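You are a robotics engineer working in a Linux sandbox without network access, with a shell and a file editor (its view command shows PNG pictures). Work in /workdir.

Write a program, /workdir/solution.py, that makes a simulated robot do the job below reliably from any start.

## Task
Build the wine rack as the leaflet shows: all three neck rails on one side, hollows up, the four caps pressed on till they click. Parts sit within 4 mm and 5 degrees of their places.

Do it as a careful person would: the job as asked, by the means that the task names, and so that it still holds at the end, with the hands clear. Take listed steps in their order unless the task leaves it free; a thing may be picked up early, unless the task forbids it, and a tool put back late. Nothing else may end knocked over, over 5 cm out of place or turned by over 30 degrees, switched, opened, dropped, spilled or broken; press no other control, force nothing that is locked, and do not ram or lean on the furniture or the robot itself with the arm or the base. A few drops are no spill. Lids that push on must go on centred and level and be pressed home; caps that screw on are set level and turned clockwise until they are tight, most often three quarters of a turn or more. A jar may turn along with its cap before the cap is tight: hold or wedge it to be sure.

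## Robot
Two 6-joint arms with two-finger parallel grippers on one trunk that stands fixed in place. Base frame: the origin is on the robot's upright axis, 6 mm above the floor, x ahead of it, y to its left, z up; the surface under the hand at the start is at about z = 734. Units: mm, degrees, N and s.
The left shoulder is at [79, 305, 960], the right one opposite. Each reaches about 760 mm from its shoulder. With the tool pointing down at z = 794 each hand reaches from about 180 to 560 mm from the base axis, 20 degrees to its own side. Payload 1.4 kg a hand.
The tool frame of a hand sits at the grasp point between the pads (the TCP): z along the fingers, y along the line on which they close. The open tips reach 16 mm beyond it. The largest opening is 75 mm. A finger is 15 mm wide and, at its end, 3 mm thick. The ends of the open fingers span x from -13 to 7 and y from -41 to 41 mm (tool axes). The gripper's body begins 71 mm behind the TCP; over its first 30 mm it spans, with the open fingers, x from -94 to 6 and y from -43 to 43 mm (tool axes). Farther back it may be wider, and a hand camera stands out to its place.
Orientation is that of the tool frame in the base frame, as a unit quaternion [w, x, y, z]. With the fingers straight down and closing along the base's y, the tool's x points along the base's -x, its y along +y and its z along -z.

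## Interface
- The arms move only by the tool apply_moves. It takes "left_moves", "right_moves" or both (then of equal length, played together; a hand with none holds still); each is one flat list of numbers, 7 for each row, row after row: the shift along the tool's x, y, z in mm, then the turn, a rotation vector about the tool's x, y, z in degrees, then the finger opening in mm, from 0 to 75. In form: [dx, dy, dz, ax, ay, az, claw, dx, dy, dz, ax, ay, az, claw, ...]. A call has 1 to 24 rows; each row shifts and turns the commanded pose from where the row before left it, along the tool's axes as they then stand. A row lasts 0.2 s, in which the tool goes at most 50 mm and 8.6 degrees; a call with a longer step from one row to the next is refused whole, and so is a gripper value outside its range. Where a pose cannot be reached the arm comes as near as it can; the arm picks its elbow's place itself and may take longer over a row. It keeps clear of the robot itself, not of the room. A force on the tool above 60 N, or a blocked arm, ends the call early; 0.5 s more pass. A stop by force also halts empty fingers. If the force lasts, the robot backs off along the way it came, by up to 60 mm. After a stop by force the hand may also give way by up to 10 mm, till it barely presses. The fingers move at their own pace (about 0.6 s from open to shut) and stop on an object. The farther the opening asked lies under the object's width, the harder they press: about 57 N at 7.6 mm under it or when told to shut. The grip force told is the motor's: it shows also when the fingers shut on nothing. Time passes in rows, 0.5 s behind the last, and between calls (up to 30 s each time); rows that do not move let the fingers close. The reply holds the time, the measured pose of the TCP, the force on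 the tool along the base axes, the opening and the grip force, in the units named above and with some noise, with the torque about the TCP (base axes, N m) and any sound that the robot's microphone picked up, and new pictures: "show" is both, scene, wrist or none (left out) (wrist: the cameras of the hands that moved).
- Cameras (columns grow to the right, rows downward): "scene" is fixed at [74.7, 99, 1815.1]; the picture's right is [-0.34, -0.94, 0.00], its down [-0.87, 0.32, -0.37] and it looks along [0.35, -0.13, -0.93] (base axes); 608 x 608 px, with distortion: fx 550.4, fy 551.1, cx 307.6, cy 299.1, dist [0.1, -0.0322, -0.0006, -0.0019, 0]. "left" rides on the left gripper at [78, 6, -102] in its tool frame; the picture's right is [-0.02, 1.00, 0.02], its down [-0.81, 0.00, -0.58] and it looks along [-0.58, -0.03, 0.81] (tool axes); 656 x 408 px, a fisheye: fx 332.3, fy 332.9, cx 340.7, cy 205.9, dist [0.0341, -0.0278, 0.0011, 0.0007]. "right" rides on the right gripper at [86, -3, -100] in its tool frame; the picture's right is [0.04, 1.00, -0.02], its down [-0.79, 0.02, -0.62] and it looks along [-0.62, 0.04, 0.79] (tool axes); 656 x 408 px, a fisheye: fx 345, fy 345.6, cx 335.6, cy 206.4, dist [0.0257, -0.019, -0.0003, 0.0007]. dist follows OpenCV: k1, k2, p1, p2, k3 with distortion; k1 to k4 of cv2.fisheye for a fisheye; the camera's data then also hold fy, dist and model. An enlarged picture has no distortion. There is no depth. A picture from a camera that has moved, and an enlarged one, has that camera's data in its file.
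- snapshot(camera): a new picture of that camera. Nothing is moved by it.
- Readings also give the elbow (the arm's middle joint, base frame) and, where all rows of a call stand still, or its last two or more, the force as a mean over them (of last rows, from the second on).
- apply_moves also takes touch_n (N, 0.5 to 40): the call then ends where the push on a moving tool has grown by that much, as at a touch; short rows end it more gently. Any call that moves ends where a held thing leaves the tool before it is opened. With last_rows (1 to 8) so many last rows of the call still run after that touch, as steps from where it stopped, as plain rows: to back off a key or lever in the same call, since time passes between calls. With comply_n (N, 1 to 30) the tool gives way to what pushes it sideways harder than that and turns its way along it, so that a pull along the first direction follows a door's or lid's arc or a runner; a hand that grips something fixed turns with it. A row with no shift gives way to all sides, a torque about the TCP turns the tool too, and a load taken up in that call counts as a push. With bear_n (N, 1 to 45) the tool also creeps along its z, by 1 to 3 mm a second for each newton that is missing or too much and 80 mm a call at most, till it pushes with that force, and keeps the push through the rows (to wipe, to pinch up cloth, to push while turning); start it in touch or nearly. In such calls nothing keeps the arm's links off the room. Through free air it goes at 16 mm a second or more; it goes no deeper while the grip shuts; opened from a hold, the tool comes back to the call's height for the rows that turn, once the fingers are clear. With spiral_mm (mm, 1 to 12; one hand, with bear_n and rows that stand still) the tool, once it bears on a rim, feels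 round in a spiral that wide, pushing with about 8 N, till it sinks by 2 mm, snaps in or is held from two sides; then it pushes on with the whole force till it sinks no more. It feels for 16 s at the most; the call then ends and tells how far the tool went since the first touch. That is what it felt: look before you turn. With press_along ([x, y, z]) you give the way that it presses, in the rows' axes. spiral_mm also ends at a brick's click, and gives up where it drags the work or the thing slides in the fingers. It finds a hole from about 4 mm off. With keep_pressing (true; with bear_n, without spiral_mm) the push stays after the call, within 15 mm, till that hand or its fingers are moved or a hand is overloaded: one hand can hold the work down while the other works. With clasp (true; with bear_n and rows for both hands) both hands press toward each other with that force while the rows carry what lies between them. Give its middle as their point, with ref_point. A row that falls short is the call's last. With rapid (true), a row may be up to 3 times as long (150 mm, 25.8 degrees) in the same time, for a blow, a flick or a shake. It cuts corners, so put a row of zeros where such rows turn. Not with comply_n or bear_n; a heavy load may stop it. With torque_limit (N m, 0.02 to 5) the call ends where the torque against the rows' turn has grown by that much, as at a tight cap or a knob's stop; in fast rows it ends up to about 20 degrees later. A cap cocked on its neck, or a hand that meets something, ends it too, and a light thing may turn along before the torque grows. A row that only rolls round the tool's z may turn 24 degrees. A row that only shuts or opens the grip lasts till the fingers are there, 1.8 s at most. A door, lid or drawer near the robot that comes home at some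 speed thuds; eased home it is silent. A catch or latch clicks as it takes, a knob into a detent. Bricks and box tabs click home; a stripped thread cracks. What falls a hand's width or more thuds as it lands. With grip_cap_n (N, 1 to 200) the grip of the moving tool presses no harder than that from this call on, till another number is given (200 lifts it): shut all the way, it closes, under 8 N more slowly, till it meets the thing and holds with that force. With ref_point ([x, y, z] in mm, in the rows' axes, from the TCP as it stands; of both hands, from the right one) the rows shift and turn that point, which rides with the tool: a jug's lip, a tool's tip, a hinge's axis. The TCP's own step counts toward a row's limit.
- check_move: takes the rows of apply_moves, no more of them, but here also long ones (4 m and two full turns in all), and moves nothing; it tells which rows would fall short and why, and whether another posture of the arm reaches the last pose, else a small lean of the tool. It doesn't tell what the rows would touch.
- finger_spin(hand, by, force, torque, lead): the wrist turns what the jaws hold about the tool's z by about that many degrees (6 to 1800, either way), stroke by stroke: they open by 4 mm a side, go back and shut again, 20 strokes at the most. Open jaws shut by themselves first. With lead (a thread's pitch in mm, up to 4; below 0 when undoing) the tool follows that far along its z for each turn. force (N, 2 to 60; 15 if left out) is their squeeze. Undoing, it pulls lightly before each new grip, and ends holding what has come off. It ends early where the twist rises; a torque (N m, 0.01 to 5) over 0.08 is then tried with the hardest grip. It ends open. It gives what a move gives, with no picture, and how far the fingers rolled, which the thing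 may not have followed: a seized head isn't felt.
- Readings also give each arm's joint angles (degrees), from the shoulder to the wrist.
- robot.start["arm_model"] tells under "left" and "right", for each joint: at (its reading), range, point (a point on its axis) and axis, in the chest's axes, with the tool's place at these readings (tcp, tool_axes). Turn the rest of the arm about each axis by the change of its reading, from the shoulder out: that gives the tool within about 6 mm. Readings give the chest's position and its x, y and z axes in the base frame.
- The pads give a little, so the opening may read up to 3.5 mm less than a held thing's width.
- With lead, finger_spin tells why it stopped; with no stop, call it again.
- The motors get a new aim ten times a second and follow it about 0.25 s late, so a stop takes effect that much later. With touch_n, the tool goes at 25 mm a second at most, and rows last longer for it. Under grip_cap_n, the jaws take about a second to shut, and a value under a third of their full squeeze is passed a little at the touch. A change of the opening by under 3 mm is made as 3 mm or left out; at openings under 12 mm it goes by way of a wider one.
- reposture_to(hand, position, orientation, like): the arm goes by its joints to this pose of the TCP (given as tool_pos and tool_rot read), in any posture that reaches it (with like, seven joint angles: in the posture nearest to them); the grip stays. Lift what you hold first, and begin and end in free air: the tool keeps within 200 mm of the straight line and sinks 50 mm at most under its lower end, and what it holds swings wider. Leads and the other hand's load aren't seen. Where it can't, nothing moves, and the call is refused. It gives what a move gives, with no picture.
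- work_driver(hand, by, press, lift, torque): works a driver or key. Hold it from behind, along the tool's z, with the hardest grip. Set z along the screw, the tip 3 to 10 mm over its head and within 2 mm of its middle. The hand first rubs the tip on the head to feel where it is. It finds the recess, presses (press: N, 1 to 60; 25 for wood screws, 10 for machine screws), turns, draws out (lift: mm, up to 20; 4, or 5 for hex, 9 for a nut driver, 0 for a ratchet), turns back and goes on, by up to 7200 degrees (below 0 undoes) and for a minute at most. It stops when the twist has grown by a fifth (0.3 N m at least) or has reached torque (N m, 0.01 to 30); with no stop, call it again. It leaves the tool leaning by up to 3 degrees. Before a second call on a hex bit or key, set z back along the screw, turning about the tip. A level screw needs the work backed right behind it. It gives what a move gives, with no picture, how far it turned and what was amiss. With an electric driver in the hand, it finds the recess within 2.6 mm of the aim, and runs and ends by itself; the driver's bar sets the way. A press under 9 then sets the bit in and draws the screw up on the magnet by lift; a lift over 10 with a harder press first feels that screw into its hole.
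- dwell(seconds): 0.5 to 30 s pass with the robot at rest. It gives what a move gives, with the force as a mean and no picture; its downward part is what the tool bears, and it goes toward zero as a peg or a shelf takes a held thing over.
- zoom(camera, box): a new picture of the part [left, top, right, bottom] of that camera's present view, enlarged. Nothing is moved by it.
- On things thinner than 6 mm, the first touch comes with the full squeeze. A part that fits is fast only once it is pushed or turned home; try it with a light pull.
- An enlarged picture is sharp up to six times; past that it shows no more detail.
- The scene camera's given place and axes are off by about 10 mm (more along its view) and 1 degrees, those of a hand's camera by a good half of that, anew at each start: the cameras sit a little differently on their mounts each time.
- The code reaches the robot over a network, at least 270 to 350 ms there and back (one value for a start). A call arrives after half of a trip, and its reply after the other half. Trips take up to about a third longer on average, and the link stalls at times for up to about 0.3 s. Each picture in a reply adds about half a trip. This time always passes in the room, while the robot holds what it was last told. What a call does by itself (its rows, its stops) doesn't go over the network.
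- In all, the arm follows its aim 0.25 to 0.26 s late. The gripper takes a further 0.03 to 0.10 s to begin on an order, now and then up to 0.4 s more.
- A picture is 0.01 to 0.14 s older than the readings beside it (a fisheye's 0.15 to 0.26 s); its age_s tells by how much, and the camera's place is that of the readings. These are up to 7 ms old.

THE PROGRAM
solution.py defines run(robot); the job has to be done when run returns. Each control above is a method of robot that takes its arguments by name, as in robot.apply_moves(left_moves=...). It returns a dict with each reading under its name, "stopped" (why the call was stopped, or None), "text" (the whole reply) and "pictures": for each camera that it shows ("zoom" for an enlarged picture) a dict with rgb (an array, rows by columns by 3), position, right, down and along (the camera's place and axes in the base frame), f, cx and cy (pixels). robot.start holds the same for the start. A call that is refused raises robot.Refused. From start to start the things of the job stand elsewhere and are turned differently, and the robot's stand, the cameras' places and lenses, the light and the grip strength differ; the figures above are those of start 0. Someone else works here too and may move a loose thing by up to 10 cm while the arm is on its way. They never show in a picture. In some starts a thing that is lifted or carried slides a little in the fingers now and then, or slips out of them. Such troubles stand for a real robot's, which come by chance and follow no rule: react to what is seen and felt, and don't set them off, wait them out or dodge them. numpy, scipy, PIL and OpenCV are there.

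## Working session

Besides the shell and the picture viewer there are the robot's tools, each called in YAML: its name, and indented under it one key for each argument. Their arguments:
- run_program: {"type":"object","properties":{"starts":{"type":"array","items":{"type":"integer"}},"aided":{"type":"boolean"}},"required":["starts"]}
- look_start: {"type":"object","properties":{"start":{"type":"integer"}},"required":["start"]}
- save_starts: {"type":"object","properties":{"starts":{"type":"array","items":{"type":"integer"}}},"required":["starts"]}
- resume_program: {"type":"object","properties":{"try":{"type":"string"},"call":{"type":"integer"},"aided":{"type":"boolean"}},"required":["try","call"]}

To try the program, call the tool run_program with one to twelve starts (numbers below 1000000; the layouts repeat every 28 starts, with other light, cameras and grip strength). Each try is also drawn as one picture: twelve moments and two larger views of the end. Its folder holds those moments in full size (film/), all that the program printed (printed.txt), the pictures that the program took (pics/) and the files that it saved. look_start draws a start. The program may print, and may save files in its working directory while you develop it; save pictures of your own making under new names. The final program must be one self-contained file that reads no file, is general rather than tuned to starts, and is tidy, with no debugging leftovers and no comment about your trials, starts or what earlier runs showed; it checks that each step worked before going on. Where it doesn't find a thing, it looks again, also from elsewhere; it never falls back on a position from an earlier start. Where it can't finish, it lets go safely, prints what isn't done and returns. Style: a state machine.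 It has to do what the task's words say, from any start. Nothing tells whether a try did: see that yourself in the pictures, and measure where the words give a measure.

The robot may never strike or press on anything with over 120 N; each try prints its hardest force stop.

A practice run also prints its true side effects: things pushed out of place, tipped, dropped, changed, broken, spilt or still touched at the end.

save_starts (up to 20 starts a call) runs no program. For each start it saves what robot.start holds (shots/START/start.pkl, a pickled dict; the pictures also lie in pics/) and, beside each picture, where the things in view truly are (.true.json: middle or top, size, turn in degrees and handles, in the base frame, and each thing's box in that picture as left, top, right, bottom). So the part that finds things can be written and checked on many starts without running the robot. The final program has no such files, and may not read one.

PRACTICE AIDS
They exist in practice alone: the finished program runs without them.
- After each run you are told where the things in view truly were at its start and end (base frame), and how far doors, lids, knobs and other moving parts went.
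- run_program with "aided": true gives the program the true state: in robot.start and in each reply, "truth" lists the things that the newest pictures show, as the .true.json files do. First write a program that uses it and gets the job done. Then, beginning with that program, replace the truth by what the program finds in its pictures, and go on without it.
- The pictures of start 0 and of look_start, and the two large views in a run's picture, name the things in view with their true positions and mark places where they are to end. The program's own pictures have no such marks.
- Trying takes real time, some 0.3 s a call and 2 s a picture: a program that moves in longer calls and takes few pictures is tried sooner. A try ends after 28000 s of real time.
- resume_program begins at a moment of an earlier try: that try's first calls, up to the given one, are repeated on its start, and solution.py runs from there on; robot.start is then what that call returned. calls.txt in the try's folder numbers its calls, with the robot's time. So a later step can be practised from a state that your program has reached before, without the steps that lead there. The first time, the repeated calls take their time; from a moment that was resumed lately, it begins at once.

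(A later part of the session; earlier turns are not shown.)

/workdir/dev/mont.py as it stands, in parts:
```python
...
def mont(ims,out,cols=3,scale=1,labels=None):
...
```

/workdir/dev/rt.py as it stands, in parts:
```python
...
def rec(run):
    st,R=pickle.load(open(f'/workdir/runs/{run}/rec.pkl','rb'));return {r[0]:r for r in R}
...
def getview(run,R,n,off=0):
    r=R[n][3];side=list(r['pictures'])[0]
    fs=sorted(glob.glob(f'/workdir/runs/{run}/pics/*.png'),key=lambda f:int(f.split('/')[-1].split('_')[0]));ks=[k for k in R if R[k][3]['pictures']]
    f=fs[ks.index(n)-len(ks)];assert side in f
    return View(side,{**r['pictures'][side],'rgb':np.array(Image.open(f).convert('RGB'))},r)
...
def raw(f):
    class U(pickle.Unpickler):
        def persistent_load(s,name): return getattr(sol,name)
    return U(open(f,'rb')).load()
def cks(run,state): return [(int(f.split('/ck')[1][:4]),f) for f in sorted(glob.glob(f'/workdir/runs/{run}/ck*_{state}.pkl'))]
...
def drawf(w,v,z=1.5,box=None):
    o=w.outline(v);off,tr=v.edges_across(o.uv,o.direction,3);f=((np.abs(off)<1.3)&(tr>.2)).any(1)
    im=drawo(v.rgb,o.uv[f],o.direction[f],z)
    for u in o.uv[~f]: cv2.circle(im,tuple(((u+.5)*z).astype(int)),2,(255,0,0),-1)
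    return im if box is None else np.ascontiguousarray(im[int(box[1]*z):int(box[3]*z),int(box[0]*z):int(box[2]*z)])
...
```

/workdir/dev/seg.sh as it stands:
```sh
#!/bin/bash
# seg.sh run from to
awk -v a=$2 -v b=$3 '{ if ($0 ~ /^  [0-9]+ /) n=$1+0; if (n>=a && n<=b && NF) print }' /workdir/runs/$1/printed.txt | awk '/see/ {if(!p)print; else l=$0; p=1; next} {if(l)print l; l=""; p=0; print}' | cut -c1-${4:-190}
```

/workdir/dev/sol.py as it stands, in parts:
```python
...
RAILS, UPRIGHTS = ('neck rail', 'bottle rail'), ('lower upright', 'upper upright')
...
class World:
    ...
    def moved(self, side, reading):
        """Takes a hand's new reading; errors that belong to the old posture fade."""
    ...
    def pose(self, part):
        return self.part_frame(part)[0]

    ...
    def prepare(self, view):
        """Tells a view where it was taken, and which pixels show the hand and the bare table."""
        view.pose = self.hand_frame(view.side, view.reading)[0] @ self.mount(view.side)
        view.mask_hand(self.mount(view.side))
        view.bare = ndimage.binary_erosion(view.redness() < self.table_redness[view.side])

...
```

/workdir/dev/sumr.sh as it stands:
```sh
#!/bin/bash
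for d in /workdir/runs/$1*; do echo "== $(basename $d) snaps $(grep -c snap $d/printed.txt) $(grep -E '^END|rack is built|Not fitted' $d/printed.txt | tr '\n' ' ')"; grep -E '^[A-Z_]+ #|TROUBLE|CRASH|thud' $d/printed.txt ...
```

run_program:
  starts: [196,197,198,199,200,201,202,203,204,205]

```text
start 196: the program ran to its end; ended at 1825 s after 763 calls; force stops 0; side effects: none; picture: runs/032_start196/film.png
truly, at the start (base frame, mm): wine rack base middle [449.0, -85.0, 769.0], turned 171.0 degrees; neck rail middle [327.0, 251.0, 750.0], turned 79.0 degrees; bottle rail middle [525.0, 303.0, 750.0], turned -109.0 degrees; rack upright middle [361.0, -239.0, 801.0], turned -77.0 degrees; rack upright middle [336.0, -273.0, 801.0], turned -86.0 degrees; rack upright middle [312.0, -302.0, 801.0], turned 180.0 degrees; rack upright middle [288.0, -358.0, 801.0], turned 76.0 degrees; neck rail middle [419.0, 295.0, 750.0], turned -114.0 degrees; bottle rail middle [455.0, 265.0, 750.0], turned 66.0 degrees; rack upright middle [400.0, -264.0, 801.0], turned 81.0 degrees; rack upright middle [379.0, -312.0, 801.0], turned 131.0 degrees; rack upright middle [367.0, -349.0, 801.0], turned 162.0 degrees; rack upright middle [348.0, -384.0, 801.0], turned 164.0 degrees; neck rail middle [561.0, 239.0, 750.0], turned 76.0 degrees; bottle rail middle [595.0, 126.0, 750.0], turned -105.0 degrees; side tie middle [201.0, -264.0, 739.0], turned -105.0 degrees
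truly, at the end (base frame, mm): wine rack base middle [407.0, -64.0, 769.0], turned 150.0 degrees; neck rail middle [445.0, 1.0, 864.0], turned 150.0 degrees; bottle rail middle [370.0, -130.0, 962.0], turned 150.0 degrees; rack upright middle [461.0, -182.0, 842.0], turned -108.0 degrees; rack upright middle [353.0, 53.0, 843.0], turned -30.0 degrees; rack upright middle [536.0, -51.0, 843.0], turned 172.0 degrees; rack upright middle [279.0, -77.0, 842.0], turned 144.0 degrees; neck rail middle [445.0, 0.0, 962.0], turned 150.0 degrees; bottle rail middle [370.0, -130.0, 864.0], turned -30.0 degrees; rack upright middle [461.0, -182.0, 940.0], turned 94.0 degrees; rack upright middle [279.0, -78.0, 940.0], turned 122.0 degrees; rack upright middle [353.0, 53.0, 940.0], turned -147.0 degrees; neck rail middle [444.0, 1.0, 766.0], turned -30.0 degrees; bottle rail middle [370.0, -129.0, 766.0], turned -30.0 degrees; side tie middle [499.0, -117.0, 983.0], turned -120.0 degrees; side tie middle [316.0, -13.0, 983.0], turned -120.0 degrees

start 197: the program ran to its end; ended at 2435 s after 1092 calls; force stops 2, the hardest at 60 N; side effects: the hand isn't clear of rack neck; picture: runs/032_start197/film.png
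truly, at the start (base frame, mm): wine rack base middle [611.0, 2.0, 783.0], turned -168.0 degrees; neck rail middle [216.0, 456.0, 763.0], turned -80.0 degrees; bottle rail middle [544.0, 390.0, 763.0], turned -85.0 degrees; rack upright middle [353.0, -178.0, 816.0], turned 172.0 degrees; rack upright middle [363.0, -260.0, 816.0], turned -17.0 degrees; rack upright middle [391.0, -280.0, 816.0], turned -90.0 degrees; rack upright middle [401.0, -338.0, 816.0], turned 118.0 degrees; neck rail middle [421.0, 199.0, 763.0], turned -18.0 degrees; bottle rail middle [369.0, 379.0, 763.0], turned -91.0 degrees; rack upright middle [410.0, -192.0, 816.0], turned -103.0 degrees; rack upright middle [438.0, -214.0, 816.0], turned 86.0 degrees; rack upright middle [437.0, -280.0, 816.0], turned 152.0 degrees; rack upright middle [457.0, -314.0, 816.0], turned -26.0 degrees; neck rail middle [458.0, 357.0, 763.0], turned 96.0 degrees; bottle rail middle [499.0, 387.0, 763.0], turned -82.0 degrees; side tie middle [220.0, -184.0, 752.0], turned 88.0 degrees
truly, at the end (base frame, mm): wine rack base middle [361.0, 3.0, 783.0], turned 168.0 degrees; neck rail middle [344.0, -73.0, 983.0], turned 168.0 degrees; bottle rail middle [377.0, 79.0, 983.0], turned 168.0 degrees; rack upright middle [270.0, 101.0, 859.0], turned -158.0 degrees; rack upright middle [238.0, -51.0, 960.0], turned 19.0 degrees; rack upright middle [238.0, -52.0, 859.0], turned -43.0 degrees; rack upright middle [483.0, 56.0, 859.0], turned 177.0 degrees; neck rail middle [345.0, -73.0, 780.0], turned -12.0 degrees; bottle rail middle [377.0, 79.0, 881.0], turned 168.0 degrees; rack upright middle [452.0, -96.0, 859.0], turned -26.0 degrees; rack upright middle [451.0, -96.0, 960.0], turned 90.0 degrees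; rack upright middle [483.0, 56.0, 960.0], turned -158.0 degrees; rack upright middle [270.0, 101.0, 960.0], turned 41.0 degrees; neck rail middle [345.0, -74.0, 881.0], turned 168.0 degrees; bottle rail middle [377.0, 79.0, 780.0], turned 168.0 degrees; side tie middle [254.0, 25.0, 1005.0], turned 78.0 degrees

start 198: the program ran to its end; ended at 1923 s after 773 calls; force stops 0; side effects: none; picture: runs/032_start198/film.png
truly, at the start (base frame, mm): wine rack base middle [447.0, 75.0, 784.0], turned 176.0 degrees; neck rail middle [523.0, 392.0, 763.0], turned -101.0 degrees; bottle rail middle [398.0, 377.0, 763.0], turned 73.0 degrees; rack upright middle [387.0, -149.0, 817.0], turned -114.0 degrees; rack upright middle [401.0, -186.0, 817.0], turned -117.0 degrees; rack upright middle [390.0, -233.0, 817.0], turned 42.0 degrees; rack upright middle [348.0, -294.0, 817.0], turned 21.0 degrees; neck rail middle [346.0, 482.0, 763.0], turned 88.0 degrees; bottle rail middle [468.0, 407.0, 763.0], turned -98.0 degrees; rack upright middle [459.0, -148.0, 817.0], turned -19.0 degrees; rack upright middle [429.0, -212.0, 817.0], turned -39.0 degrees; rack upright middle [436.0, -247.0, 817.0], turned 77.0 degrees; rack upright middle [410.0, -299.0, 817.0], turned 140.0 degrees; neck rail middle [579.0, 366.0, 763.0], turned -102.0 degrees; bottle rail middle [612.0, 322.0, 763.0], turned -103.0 degrees; side tie middle [264.0, -216.0, 752.0], turned -99.0 degrees
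truly, at the end (base frame, mm): wine rack base middle [381.0, 58.0, 784.0], turned 165.0 degrees; neck rail middle [361.0, -17.0, 781.0], turned 165.0 degrees; bottle rail middle [401.0, 135.0, 781.0], turned -15.0 degrees; rack upright middle [508.0, 106.0, 861.0], turned -89.0 degrees; rack upright middle [467.0, -46.0, 861.0], turned -52.0 degrees; rack upright middle [294.0, 163.0, 861.0], turned 107.0 degrees; rack upright middle [254.0, 10.0, 861.0], turned 66.0 degrees; neck rail middle [361.0, -18.0, 883.0], turned -15.0 degrees; bottle rail middle [401.0, 135.0, 883.0], turned 165.0 degrees; rack upright middle [507.0, 106.0, 963.0], turned 7.0 degrees; rack upright middle [467.0, -46.0, 963.0], turned -35.0 degrees; rack upright middle [294.0, 163.0, 963.0], turned 76.0 degrees; rack upright middle [254.0, 10.0, 963.0], turned -157.0 degrees; neck rail middle [360.0, -18.0, 986.0], turned 165.0 degrees; bottle rail middle [401.0, 134.0, 986.0], turned 165.0 degrees; side tie middle [487.0, 30.0, 1008.0], turned -105.0 degrees

start 199: the program ran to its end; ended at 1772 s after 728 calls; force stops 0; side effects: none; picture: runs/032_start199/film.png
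truly, at the start (base frame, mm): wine rack base middle [399.0, 99.0, 769.0], turned 86.0 degrees; neck rail middle [540.0, 396.0, 749.0], turned -86.0 degrees; bottle rail middle [318.0, 395.0, 749.0], turned -95.0 degrees; rack upright middle [449.0, -105.0, 801.0], turned 99.0 degrees; rack upright middle [469.0, -206.0, 801.0], turned -171.0 degrees; rack upright middle [495.0, -248.0, 801.0], turned -61.0 degrees; rack upright middle [511.0, -285.0, 801.0], turned 78.0 degrees; neck rail middle [440.0, 461.0, 749.0], turned -91.0 degrees; bottle rail middle [495.0, 453.0, 749.0], turned -86.0 degrees; rack upright middle [506.0, -103.0, 801.0], turned -146.0 degrees; rack upright middle [524.0, -185.0, 801.0], turned -80.0 degrees; rack upright middle [552.0, -230.0, 801.0], turned 167.0 degrees; rack upright middle [568.0, -263.0, 801.0], turned -142.0 degrees; neck rail middle [367.0, 398.0, 749.0], turned -95.0 degrees; bottle rail middle [231.0, 416.0, 749.0], turned -88.0 degrees; side tie middle [335.0, -190.0, 738.0], turned 25.0 degrees
truly, at the end (base frame, mm): wine rack base middle [350.0, 64.0, 769.0], turned 118.0 degrees; neck rail middle [417.0, 100.0, 766.0], turned -62.0 degrees; bottle rail middle [283.0, 28.0, 766.0], turned 118.0 degrees; rack upright middle [468.0, 6.0, 843.0], turned 118.0 degrees; rack upright middle [232.0, 122.0, 843.0], turned -133.0 degrees; rack upright middle [367.0, 194.0, 843.0], turned -3.0 degrees; rack upright middle [334.0, -67.0, 843.0], turned 119.0 degrees; neck rail middle [418.0, 100.0, 964.0], turned 118.0 degrees; bottle rail middle [283.0, 28.0, 865.0], turned 118.0 degrees; rack upright middle [334.0, -67.0, 942.0], turned -64.0 degrees; rack upright middle [468.0, 6.0, 942.0], turned -113.0 degrees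; rack upright middle [367.0, 194.0, 942.0], turned -83.0 degrees; neck rail middle [417.0, 100.0, 865.0], turned 118.0 degrees; bottle rail middle [283.0, 27.0, 964.0], turned 118.0 degrees; side tie middle [401.0, -31.0, 986.0], turned 28.0 degrees; side tie middle [300.0, 158.0, 986.0], turned 29.0 degrees

start 200: the program ran to its end; ended at 5 s after 3 calls; force stops 0; side effects: none; picture: runs/032_start200/film.png
truly, at the start (base frame, mm): wine rack base middle [421.0, 178.0, 773.0], turned -4.0 degrees; neck rail middle [314.0, 458.0, 751.0], turned -101.0 degrees; bottle rail middle [510.0, 455.0, 751.0], turned -102.0 degrees; rack upright middle [473.0, -35.0, 807.0], turned -32.0 degrees; rack upright middle [480.0, -77.0, 807.0], turned 158.0 degrees; rack upright middle [448.0, -135.0, 807.0], turned -48.0 degrees; rack upright middle [439.0, -214.0, 807.0], turned 141.0 degrees; neck rail middle [392.0, 481.0, 751.0], turned -103.0 degrees; bottle rail middle [577.0, 446.0, 751.0], turned -90.0 degrees; rack upright middle [546.0, -61.0, 807.0], turned -101.0 degrees; rack upright middle [541.0, -98.0, 807.0], turned -37.0 degrees; rack upright middle [511.0, -187.0, 807.0], turned 108.0 degrees; rack upright middle [508.0, -243.0, 807.0], turned 8.0 degrees; neck rail middle [461.0, 441.0, 751.0], turned -100.0 degrees; bottle rail middle [656.0, 555.0, 751.0], turned 81.0 degrees; side tie middle [357.0, 25.0, 740.0], turned -177.0 degrees
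truly, at the end (base frame, mm): wine rack base middle [421.0, 178.0, 773.0], turned -4.0 degrees; neck rail middle [314.0, 458.0, 751.0], turned -101.0 degrees; bottle rail middle [510.0, 455.0, 751.0], turned -102.0 degrees; rack upright middle [473.0, -35.0, 807.0], turned -32.0 degrees; rack upright middle [480.0, -77.0, 807.0], turned 158.0 degrees; rack upright middle [448.0, -135.0, 807.0], turned -48.0 degrees; rack upright middle [439.0, -214.0, 807.0], turned 141.0 degrees; neck rail middle [392.0, 481.0, 751.0], turned -103.0 degrees; bottle rail middle [577.0, 446.0, 751.0], turned -90.0 degrees; rack upright middle [546.0, -61.0, 807.0], turned -101.0 degrees; rack upright middle [541.0, -98.0, 807.0], turned -37.0 degrees; rack upright middle [511.0, -187.0, 807.0], turned 108.0 degrees; rack upright middle [508.0, -243.0, 807.0], turned 8.0 degrees; neck rail middle [461.0, 441.0, 751.0], turned -100.0 degrees; bottle rail middle [656.0, 555.0, 751.0], turned 81.0 degrees; side tie middle [357.0, 25.0, 740.0], turned -177.0 degrees

start 201: the program ran to its end; ended at 2113 s after 764 calls; force stops 0; side effects: none; picture: runs/032_start201/film.png
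truly, at the start (base frame, mm): wine rack base middle [404.0, 93.0, 789.0], turned -97.0 degrees; neck rail middle [555.0, 404.0, 767.0], turned -108.0 degrees; bottle rail middle [423.0, 389.0, 767.0], turned -99.0 degrees; rack upright middle [439.0, -90.0, 824.0], turned 7.0 degrees; rack upright middle [427.0, -170.0, 824.0], turned -41.0 degrees; rack upright middle [431.0, -207.0, 824.0], turned -179.0 degrees; rack upright middle [434.0, -278.0, 824.0], turned 165.0 degrees; neck rail middle [487.0, 404.0, 767.0], turned -103.0 degrees; bottle rail middle [310.0, 458.0, 767.0], turned -88.0 degrees; rack upright middle [479.0, -107.0, 824.0], turned 122.0 degrees; rack upright middle [505.0, -185.0, 824.0], turned -144.0 degrees; rack upright middle [506.0, -223.0, 824.0], turned -121.0 degrees; rack upright middle [492.0, -298.0, 824.0], turned -135.0 degrees; neck rail middle [377.0, 447.0, 767.0], turned -97.0 degrees; bottle rail middle [238.0, 416.0, 767.0], turned -91.0 degrees; side tie middle [200.0, -206.0, 755.0], turned 88.0 degrees
truly, at the end (base frame, mm): wine rack base middle [352.0, 84.0, 789.0], turned -82.0 degrees; neck rail middle [435.0, 96.0, 1005.0], turned 98.0 degrees; bottle rail middle [269.0, 72.0, 895.0], turned 98.0 degrees; rack upright middle [419.0, 212.0, 871.0], turned 29.0 degrees; rack upright middle [452.0, -22.0, 871.0], turned -25.0 degrees; rack upright middle [252.0, 189.0, 871.0], turned -179.0 degrees; rack upright middle [285.0, -45.0, 871.0], turned -135.0 degrees; neck rail middle [435.0, 95.0, 785.0], turned 98.0 degrees; bottle rail middle [268.0, 72.0, 1005.0], turned 98.0 degrees; rack upright middle [418.0, 212.0, 980.0], turned 122.0 degrees; rack upright middle [451.0, -22.0, 980.0], turned -130.0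 degrees; rack upright middle [252.0, 188.0, 980.0], turned -82.0 degrees; rack upright middle [285.0, -45.0, 980.0], turned -76.0 degrees; neck rail middle [435.0, 95.0, 895.0], turned 98.0 degrees; bottle rail middle [269.0, 72.0, 785.0], turned 98.0 degrees; side tie middle [335.0, 201.0, 1029.0], turned -172.0 degrees

start 202: the program ran to its end; ended at 1406 s after 520 calls; force stops 0; side effects: none; picture: runs/032_start202/film.png
truly, at the start (base frame, mm): wine rack base middle [470.0, -3.0, 780.0], turned -11.0 degrees; neck rail middle [570.0, 337.0, 761.0], turned -89.0 degrees; bottle rail middle [301.0, 263.0, 761.0], turned 87.0 degrees; rack upright middle [490.0, -221.0, 811.0], turned 133.0 degrees; rack upright middle [491.0, -267.0, 811.0], turned 29.0 degrees; rack upright middle [528.0, -345.0, 811.0], turned -147.0 degrees; rack upright middle [553.0, -364.0, 811.0], turned 168.0 degrees; neck rail middle [414.0, 353.0, 761.0], turned -89.0 degrees; bottle rail middle [356.0, 315.0, 761.0], turned 85.0 degrees; rack upright middle [541.0, -217.0, 811.0], turned 26.0 degrees; rack upright middle [551.0, -276.0, 811.0], turned 105.0 degrees; rack upright middle [561.0, -320.0, 811.0], turned 25.0 degrees; rack upright middle [605.0, -333.0, 811.0], turned -167.0 degrees; neck rail middle [626.0, 315.0, 761.0], turned 87.0 degrees; bottle rail middle [499.0, 330.0, 761.0], turned -98.0 degrees; side tie middle [275.0, -207.0, 750.0], turned -100.0 degrees
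truly, at the end (base frame, mm): wine rack base middle [385.0, -30.0, 780.0], turned -39.0 degrees; neck rail middle [432.0, 27.0, 873.0], turned 141.0 degrees; bottle rail middle [339.0, -88.0, 777.0], turned 141.0 degrees; rack upright middle [351.0, 92.0, 852.0], turned 171.0 degrees; rack upright middle [420.0, -153.0, 852.0], turned 50.0 degrees; rack upright middle [258.0, -24.0, 852.0], turned -128.0 degrees; rack upright middle [512.0, -37.0, 852.0], turned -149.0 degrees; neck rail middle [414.0, 353.0, 761.0], turned -89.0 degrees; bottle rail middle [340.0, -88.0, 873.0], turned -39.0 degrees; rack upright middle [512.0, -37.0, 948.0], turned 49.0 degrees; rack upright middle [350.0, 92.0, 948.0], turned 149.0 degrees; rack upright middle [258.0, -23.0, 948.0], turned 63.0 degrees; rack upright middle [674.0, -304.0, 755.0], turned -64.0 degrees; neck rail middle [431.0, 27.0, 777.0], turned 141.0 degrees; bottle rail middle [499.0, 330.0, 761.0], turned -98.0 degrees; side tie middle [275.0, -207.0, 750.0], turned -100.0 degrees

start 203: the program ran to its end; ended at 2258 s after 938 calls; force stops 0; side effects: none; picture: runs/032_start203/film.png
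truly, at the start (base frame, mm): wine rack base middle [518.0, -16.0, 779.0], turned -99.0 degrees; neck rail middle [606.0, 265.0, 757.0], turned 85.0 degrees; bottle rail middle [406.0, 261.0, 757.0], turned 87.0 degrees; rack upright middle [459.0, -223.0, 813.0], turned 126.0 degrees; rack upright middle [441.0, -258.0, 813.0], turned 168.0 degrees; rack upright middle [414.0, -312.0, 813.0], turned -86.0 degrees; rack upright middle [405.0, -362.0, 813.0], turned -148.0 degrees; neck rail middle [488.0, 323.0, 757.0], turned -105.0 degrees; bottle rail middle [663.0, 257.0, 757.0], turned -91.0 degrees; rack upright middle [515.0, -245.0, 813.0], turned -110.0 degrees; rack upright middle [484.0, -272.0, 813.0], turned -23.0 degrees; rack upright middle [452.0, -351.0, 813.0], turned 42.0 degrees; rack upright middle [432.0, -385.0, 813.0], turned 132.0 degrees; neck rail middle [528.0, 285.0, 757.0], turned 70.0 degrees; bottle rail middle [724.0, 115.0, 757.0], turned -124.0 degrees; side tie middle [294.0, -155.0, 746.0], turned -106.0 degrees
truly, at the end (base frame, mm): wine rack base middle [425.0, -22.0, 779.0], turned -74.0 degrees; neck rail middle [502.0, 1.0, 986.0], turned 106.0 degrees; bottle rail middle [348.0, -44.0, 881.0], turned 106.0 degrees; rack upright middle [316.0, 65.0, 858.0], turned 172.0 degrees; rack upright middle [534.0, -108.0, 858.0], turned 135.0 degrees; rack upright middle [379.0, -153.0, 858.0], turned -61.0 degrees; rack upright middle [471.0, 110.0, 858.0], turned -82.0 degrees; neck rail middle [503.0, 1.0, 881.0], turned 106.0 degrees; bottle rail middle [348.0, -44.0, 776.0], turned -74.0 degrees; rack upright middle [316.0, 64.0, 963.0], turned -63.0 degrees; rack upright middle [534.0, -108.0, 963.0], turned 3.0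 degrees; rack upright middle [379.0, -153.0, 963.0], turned 87.0 degrees; rack upright middle [471.0, 110.0, 963.0], turned -163.0 degrees; neck rail middle [503.0, 0.0, 776.0], turned -74.0 degrees; bottle rail middle [348.0, -44.0, 986.0], turned 106.0 degrees; side tie middle [394.0, 87.0, 1009.0], turned -164.0 degrees

start 204: the program ran to its end; ended at 2365 s after 911 calls; force stops 0; side effects: none; picture: runs/032_start204/film.png
truly, at the start (base frame, mm): wine rack base middle [465.0, 35.0, 778.0], turned 72.0 degrees; neck rail middle [398.0, 382.0, 756.0], turned 70.0 degrees; bottle rail middle [573.0, 328.0, 756.0], turned -103.0 degrees; rack upright middle [430.0, -175.0, 813.0], turned 135.0 degrees; rack upright middle [408.0, -243.0, 813.0], turned 124.0 degrees; rack upright middle [398.0, -283.0, 813.0], turned 6.0 degrees; rack upright middle [420.0, -353.0, 813.0], turned 110.0 degrees; neck rail middle [705.0, 360.0, 756.0], turned -105.0 degrees; bottle rail middle [625.0, 302.0, 756.0], turned -110.0 degrees; rack upright middle [478.0, -184.0, 813.0], turned -93.0 degrees; rack upright middle [475.0, -222.0, 813.0], turned -139.0 degrees; rack upright middle [465.0, -290.0, 813.0], turned -110.0 degrees; rack upright middle [449.0, -375.0, 813.0], turned -81.0 degrees; neck rail middle [437.0, 358.0, 756.0], turned 70.0 degrees; bottle rail middle [498.0, 349.0, 756.0], turned 72.0 degrees; side tie middle [283.0, -165.0, 744.0], turned -93.0 degrees
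truly, at the end (base frame, mm): wine rack base middle [420.0, 53.0, 778.0], turned 56.0 degrees; neck rail middle [489.0, 6.0, 775.0], turned 56.0 degrees; bottle rail middle [351.0, 100.0, 775.0], turned 56.0 degrees; rack upright middle [423.0, -91.0, 859.0], turned 174.0 degrees; rack upright middle [285.0, 3.0, 859.0], turned 158.0 degrees; rack upright middle [417.0, 196.0, 859.0], turned 64.0 degrees; rack upright middle [555.0, 102.0, 859.0], turned 148.0 degrees; neck rail middle [489.0, 6.0, 883.0], turned 56.0 degrees; bottle rail middle [351.0, 100.0, 992.0], turned 56.0 degrees; rack upright middle [556.0, 102.0, 968.0], turned -60.0 degrees; rack upright middle [422.0, -91.0, 968.0], turned -124.0 degrees; rack upright middle [417.0, 196.0, 968.0], turned -53.0 degrees; rack upright middle [285.0, 4.0, 968.0], turned -19.0 degrees; neck rail middle [489.0, 5.0, 992.0], turned 55.0 degrees; bottle rail middle [351.0, 100.0, 883.0], turned 56.0 degrees; side tie middle [354.0, -43.0, 1016.0], turned -34.0 degrees

start 205: the program ran to its end; ended at 1821 s after 747 calls; force stops 0; side effects: none; picture: runs/032_start205/film.png
truly, at the start (base frame, mm): wine rack base middle [427.0, 83.0, 779.0], turned -23.0 degrees; neck rail middle [373.0, 376.0, 757.0], turned -93.0 degrees; bottle rail middle [519.0, 365.0, 757.0], turned -105.0 degrees; rack upright middle [440.0, -146.0, 813.0], turned 118.0 degrees; rack upright middle [410.0, -204.0, 813.0], turned 142.0 degrees; rack upright middle [407.0, -303.0, 813.0], turned -157.0 degrees; rack upright middle [409.0, -340.0, 813.0], turned -117.0 degrees; neck rail middle [424.0, 376.0, 757.0], turned -97.0 degrees; bottle rail middle [586.0, 345.0, 757.0], turned -105.0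 degrees; rack upright middle [480.0, -179.0, 813.0], turned 111.0 degrees; rack upright middle [485.0, -224.0, 813.0], turned -157.0 degrees; rack upright middle [468.0, -273.0, 813.0], turned 114.0 degrees; rack upright middle [453.0, -348.0, 813.0], turned -65.0 degrees; neck rail middle [469.0, 376.0, 757.0], turned -99.0 degrees; bottle rail middle [654.0, 314.0, 757.0], turned -98.0 degrees; side tie middle [562.0, -328.0, 746.0], turned -95.0 degrees
truly, at the end (base frame, mm): wine rack base middle [395.0, 44.0, 778.0], turned -71.0 degrees; neck rail middle [473.0, 70.0, 775.0], turned 109.0 degrees; bottle rail middle [318.0, 18.0, 775.0], turned 109.0 degrees; rack upright middle [510.0, -38.0, 858.0], turned 125.0 degrees; rack upright middle [281.0, 126.0, 858.0], turned 170.0 degrees; rack upright middle [436.0, 179.0, 858.0], turned -89.0 degrees; rack upright middle [355.0, -91.0, 858.0], turned -81.0 degrees; neck rail middle [473.0, 70.0, 988.0], turned 109.0 degrees; bottle rail middle [318.0, 18.0, 988.0], turned 109.0 degrees; rack upright middle [436.0, 179.0, 964.0], turned 144.0 degrees; rack upright middle [509.0, -38.0, 964.0], turned -130.0 degrees; rack upright middle [281.0, 127.0, 964.0], turned -177.0 degrees; rack upright middle [355.0, -91.0, 964.0], turned -36.0 degrees; neck rail middle [473.0, 70.0, 882.0], turned 109.0 degrees; bottle rail middle [318.0, 18.0, 882.0], turned 109.0 degrees; side tie middle [432.0, -64.0, 1011.0], turned -161.0 degrees
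```

```bash
cd /workdir; dev/sumr.sh 032 150 24; head -20 runs/032_start200/printed.txt | cut -c1-400
```

```text
== 032_start196 snaps 4 The rack is built. END t3008 cpu191 
REACH #658 done 18 t2476 right cap cost 4 tilt 5 lean 0 at [2.1 -1.8 19.0] from [287.1 45.1 734.4] to seat [279.3 -77.8 989.9]
TROUBLE there is no clear way for the arm ['reach', 'reach_for', 'travel', 'way']
REACH #660 done 18 t2489 right cap cost 6 tilt 5 lean 0 at [2.1 -1.8 19.0] from [287.1 45.1 734.4] to seat [279.3 -77.8 989.9]
TROUBLE there is no clear way for the arm ['reach', 'reach_for', 'travel', 'way']
INSERT #679 done 18 t2552 
TROUBLE the cap does not go on ['insert']
== 032_start197 snaps 2 Not fitted: 2 x cap END t6699 cpu234 
CHOOSE #441 done 10 t1497 
SEARCH #441 done 10 t1497 
PRESS #712 done 18 t2633 
TROUBLE the cap did not click ['press']
PRESS #740 done 18 t2920 
TROUBLE the cap did not click ['press']
PRESS #766 done 18 t3136 
TROUBLE stopped in row 3 (right hand): the force on the tool passed its limit at 60 N (the readings are from after the stop); the commanded pose is no
PRESS #814 done 18 t3413 
TROUBLE the cap did not click ['press']
INSERT #837 done 18 t3704 
TROUBLE the cap does not go on ['insert']
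PRESS #854 done 18 t3753 
TROUBLE the cap did not click ['press']
INSERT #877 done 18 t4116 
TROUBLE the cap does not go on ['insert']
INSERT #891 done 18 t4189 
TROUBLE the cap does not go on ['insert']
PRESS #911 done 18 t4267 
TROUBLE the cap did not click ['press']
PRESS #937 done 18 t4617 
TROUBLE the cap did not click ['press']
PRESS #962 done 18 t4965 
TROUBLE stopped in row 5 (right hand): the force on the tool passed its limit at 60 N (the readings are from after the stop); the commanded pose is no
== 032_start198 snaps 4 The rack is built. END t2968 cpu184 
CHOOSE #37 done 0 t275 
SEARCH #37 done 0 t276 
== 032_start199 snaps 4 The rack is built. END t2849 cpu178 
== 032_start200 snaps 0 Not fitted: 3 x neck rail, 3 x bottle rail, 4 x lower upright, 4 x upper upright, 2 x side tie, 4 x cap END t4 cpu0 
SURVEY #0 done 0 t0 
TROUBLE a pose was out of reach ['survey', 'send']
== 032_start201 snaps 3 Not fitted: 1 x cap END t3379 cpu317 
CHOOSE #137 done 0 t561 
SEARCH #137 done 0 t561 
CHOOSE #737 done 19 t2887 
TROUBLE no part can be brought to its place ['choose']
CHOOSE #739 done 19 t2899 
TROUBLE no part can be brought to its place ['choose']
CHOOSE #741 done 19 t2912 
TROUBLE no part can be brought to its place ['choose']
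CHOOSE #743 done 19 t2925 
TROUBLE no part can be brought to its place ['choose']
CHOOSE #745 done 19 t2937 
TROUBLE no part can be brought to its place ['choose']
CHOOSE #747 done 19 t2962 
TROUBLE no part can be brought to its place ['choose']
CHOOSE #749 done 19 t3013 
TROUBLE no part can be brought to its place ['choose']
CHOOSE #751 done 19 t3066 
TROUBLE no part can be brought to its place ['choose']
CHOOSE #753 done 19 t3117 
TROUBLE no part can be brought to its place ['choose']
CHOOSE #755 done 19 t3169 
TROUBLE no part can be brought to its place ['choose']
CHOOSE #757 done 19 t3225 
TROUBLE no part can be brought to its place ['choose']
== 032_start202 snaps 0 Not fitted: 1 x upper upright, 1 x neck rail, 1 x bottle rail, 2 x side tie, 4 x cap END t1795 cpu176 
CHOOSE #441 done 11 t1513 
SEARCH #441 done 11 t1513 
TROUBLE a part is not to be seen ['search']
CHOOSE #479 done 11 t1656 
SEARCH #479 done 11 t1656 
TROUBLE a part is not to be seen ['search']
== 032_start203 snaps 4 The rack is built. END t3645 cpu228 
GRASP #42 done 0 t339 
TROUBLE the fingers missed the cap ['grasp']
CHOOSE #50 done 0 t349 
SEARCH #50 done 0 t349 
INSERT #285 done 1 t1018 
TROUBLE the bottle rail does not show over its place ['insert']
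INSERT #350 done 2 t1199 
TROUBLE the lower upright does not go on ['insert']
INSERT #367 done 2 t1233 
TROUBLE the lower upright does not go on ['insert']
PRESS #835 done 18 t3047 
TROUBLE the cap did not click ['press']
INSERT #858 done 18 t3247 
TROUBLE something holds up the right hand ['insert', 'steer', 'check_free']
CARRY #863 done 18 t3261 
TROUBLE something holds up the right hand ['carry', 'travel', 'follow', 'check_free']
== 032_start204 snaps 4 The rack is built. END t3243 cpu243 
CHOOSE #270 done 0 t1014 
SEARCH #270 done 0 t1014 
== 032_start205 snaps 4 The rack is built. END t2965 cpu169 
SURVEY #0 done 0 t0 
  1 r12 gap75.0 F[1.6 0.4 1.5] right hand out of reach, approached as far as the arm can: row 6 (row 6: joint 4 at its end (1 is at the shoulder); short by 19.0 mm and 4.0 degrees) 
TROUBLE a pose was out of reach ['survey', 'send']
Trouble: a pose was out of reach.
GIVE_UP #1 done 0 t2 
  2 l3 gap75.0 F[-0.8 0.2 -0.3] 
  3 r3 gap75.0 F[0.2 -0.0 -0.3] 
REPORT #3 done 0 t4 
Not fitted: 3 x neck rail, 3 x bottle rail, 4 x lower upright, 4 x upper upright, 2 x side tie, 4 x cap
END t4 cpu0
```

```bash
cd /workdir; grep -E '^REACH' runs/032_start202/printed.txt | cut -c1-170 | tail -9; dev/seg.sh 032_start202 425 441 200; grep -n thud runs/032_start202/printed.txt
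```

```text
REACH #215 done 3 t778 right lower upright cost 4 tilt 25 lean 0 at [-4.8 1.7 86.0] from [554.6 -364.8 753.6] to seat [513.2 -36.9 794.1]
REACH #248 done 4 t870 right lower upright cost 2 tilt 20 lean 0 at [-4.7 -1.7 86.4] from [528.8 -345.7 753.6] to seat [259.2 -24.1 794.1]
REACH #274 done 5 t948 right lower upright cost 1 tilt 15 lean 0 at [-4.8 0.0 86.8] from [491.7 -267.2 753.8] to seat [421.3 -152.5 794.1]
REACH #299 done 6 t1017 left bottle rail cost 2 tilt 15 lean 0 at [-4.8 0.0 20.3] from [357.4 314.3 746.0] to seat [340.1 -88.6 858.8]
REACH #330 done 7 t1115 left neck rail cost 2 tilt 15 lean 0 at [-4.8 0.0 20.3] from [570.6 336.7 746.1] to seat [432.6 27.8 858.8]
REACH #357 done 8 t1208 right upper upright cost 3 tilt 35 lean 0 at [-5.1 0.0 85.1] from [542.2 -217.8 753.9] to seat [513.6 -37.5 890.3]
REACH #386 done 9 t1305 right upper upright cost 2 tilt 25 lean 0 at [-5.1 0.0 85.9] from [551.9 -276.6 753.9] to seat [350.8 91.2 890.3]
REACH #412 done 10 t1406 right upper upright cost 2 tilt 25 lean 0 at [-5.1 0.0 85.9] from [562.0 -321.1 753.8] to seat [259.8 -23.9 890.3]
REACH #438 done 11 t1503 right upper upright cost 2 tilt 25 lean 0 at [-5.1 0.0 85.9] from [562.0 -321.0 753.8] to seat [421.3 -152.5 890.3]
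  425 r17 gap10.1 F[2.3 2.9 1.3] goal[-0.0 2.9 32.5 0.5 -0.0 0.2] 
  426 r2 gap10.1 F[2.1 2.2 0.9] goal[-0.0 3.0 32.6 0.5 -0.0 0.2] 
    see base(1818,0.93)[0.3 0.2 -0.0 -0.0 0.0 -0.1] upper upright(245,0.85)[-0.1 0.0 0.0 -0.0 0.0 0.0] low: s0.9238
INSERT #426 done 10 t1445 
  427 r3 gap10.1 F[0.1 -1.1 -0.2] goal[-0.3 -1.2 30.4 -0.3 0.1 0.1] 
  428 r3 gap10.1 F[1.7 2.2 1.7] goal[-1.3 -1.0 24.4 -0.4 0.2 0.2] 
  429 r3 gap10.1 F[-1.5 -1.8 -1.6] goal[-0.3 0.0 25.3 0.1 -0.0 -0.2] 
  430 r2 gap10.1 F[-1.1 -1.2 -1.0] goal[-0.3 0.0 25.3 0.1 -0.0 -0.2] 
    see base(1880,0.90)[-0.7 -0.5 0.1 -0.1 -0.0 -0.2] upper upright(245,0.96)[0.1 0.0 -0.0 -0.0 -0.1 0.0] low: s0.9238
  431 r6 gap10.1 F[-0.4 -0.5 1.6] goal[0.0 1.0 16.5 0.2 -0.1 0.0] 
  432 r5 gap10.1 F[-0.7 -0.6 1.2] goal[0.3 1.0 8.5 0.1 -0.1 -0.1] 
  433 r5 gap10.1 F[-0.1 0.3 2.4] goal[0.2 1.0 0.3 0.1 -0.1 -0.1] 
RELEASE #433 done 10 t1480 
  434 r2 gap10.1 F[-0.1 -0.6 2.0] goal[0.2 0.9 0.3 0.1 -0.1 -0.2] 
    see base(2089,0.93)[0.2 0.4 -0.4 0.1 -0.0 -0.0] upper upright(245,0.98)[-0.1 0.0 0.0 0.0 -0.0 -0.0] low: s0.9238
  435 r3 gap10.1 F[0.3 -0.6 -2.3] goal[-0.3 1.7 0.9 0.1 -0.2 -0.0] 
  436 r4 gap27.1 F[-0.3 -1.0 -1.8] goal[-0.1 1.5 1.4 0.1 -0.2 -0.0] 
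WITHDRAW #436 done 11 t1499 
  437 r5 gap27.1 F[-1.3 -2.5 -2.4] 
  438 r2 gap27.1 F[-1.1 -2.2 -1.7] 
    see base(2045,0.91)[0.3 -0.1 -0.0 0.0 0.0 0.1] upper upright(450,0.90)[-0.1 0.7 0.4 -0.1 -0.0 0.1] low: s0.9238
CHOOSE #438 done 11 t1502 
REACH #438 done 11 t1503 right upper upright cost 2 tilt 25 lean 0 at [-5.1 0.0 85.9] from [562.0 -321.0 753.8] to seat [421.3 -152.5 890.3]
  439 r18 gap27.1 F[-4.0 -1.3 -1.1] grip[11.3 264.9 -244.9 -20.1 -16.2 -17.9] 
  440 r18 gap27.1 F[-5.0 0.2 -0.6] grip[-21.5 1.2 -45.7 -0.0 0.1 -0.3] 
  441 r2 gap27.1 F[-3.7 -0.1 -0.5] grip[-21.5 1.2 -45.7 -0.0 0.1 -0.3] 
    see base(90,0.84)[0.3 0.1 -0.3 0.0 0.0 0.0] upper upright(375,0.21)[-0.4 0.4 -0.2 -0.0 -0.0 0.0] low: u13(375,0.21) s0.9238
    see base(91,0.84)[0.2 0.6 -0.1 0.0 -0.0 0.0] upper upright(315,0.28)[-27.1 5.8 0.1 -0.0 0.0 0.1] low: u13(315,0.28) s0.9238
CHOOSE #441 done 11 t1513 
SEARCH #441 done 11 t1513 
```

```bash
cd /workdir/dev && cat > t60.py <<'E'
from rt import *
run='032_start202'
for c,f in cks(run,'choose')[:14]:
    w=raw(f)['world'];print(c,[tuple(w.pose(p)[:2,3].round().astype(int).tolist()) for p in w.parts if p.kind in UPRIGHTS and p.holder=='table'])
R=rec(run);w=raw(cks(run,'choose')[0][1])['world'];ims=[]
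ks=[n for n in R if n<=37 and 'right' in R[n][3]['pictures']]
for n in ks[:6]:
    v=getview(run,R,n);w.moved(v.side,v.reading);w.prepare(v);ims.append(drawf(w,v,1))
mont(ims,'/workdir/v/a.png',3,1)
E
python t60.py
```

```text
37 [(490, -221), (492, -268), (529, -346), (552, -277), (542, -218), (554, -365), (562, -322), (562, -322)]
66 [(490, -221), (492, -267), (529, -346), (552, -277), (542, -218), (554, -365), (562, -321), (562, -321)]
97 [(490, -221), (492, -267), (529, -346), (552, -277), (542, -218), (555, -365), (562, -321), (562, -321)]
129 [(490, -221), (492, -267), (529, -346), (552, -277), (542, -218), (555, -365), (562, -321), (562, -321)]
155 [(490, -221), (492, -267), (529, -346), (552, -277), (542, -218), (555, -365), (562, -321), (562, -321)]
182 [(490, -221), (492, -267), (529, -346), (552, -277), (542, -218), (555, -365), (562, -321), (562, -321)]
215 [(492, -267), (529, -346), (552, -277), (542, -218), (555, -365), (562, -321), (562, -321)]
248 [(492, -267), (529, -346), (552, -277), (542, -218), (562, -321), (562, -321)]
274 [(492, -267), (552, -277), (542, -218), (562, -321), (562, -321)]
299 [(552, -277), (542, -218), (562, -321), (562, -321)]
330 [(552, -277), (542, -218), (562, -321), (562, -321)]
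357 [(552, -277), (542, -218), (562, -321), (562, -321)]
386 [(552, -277), (562, -321), (562, -321)]
412 [(562, -321), (562, -321)]
```

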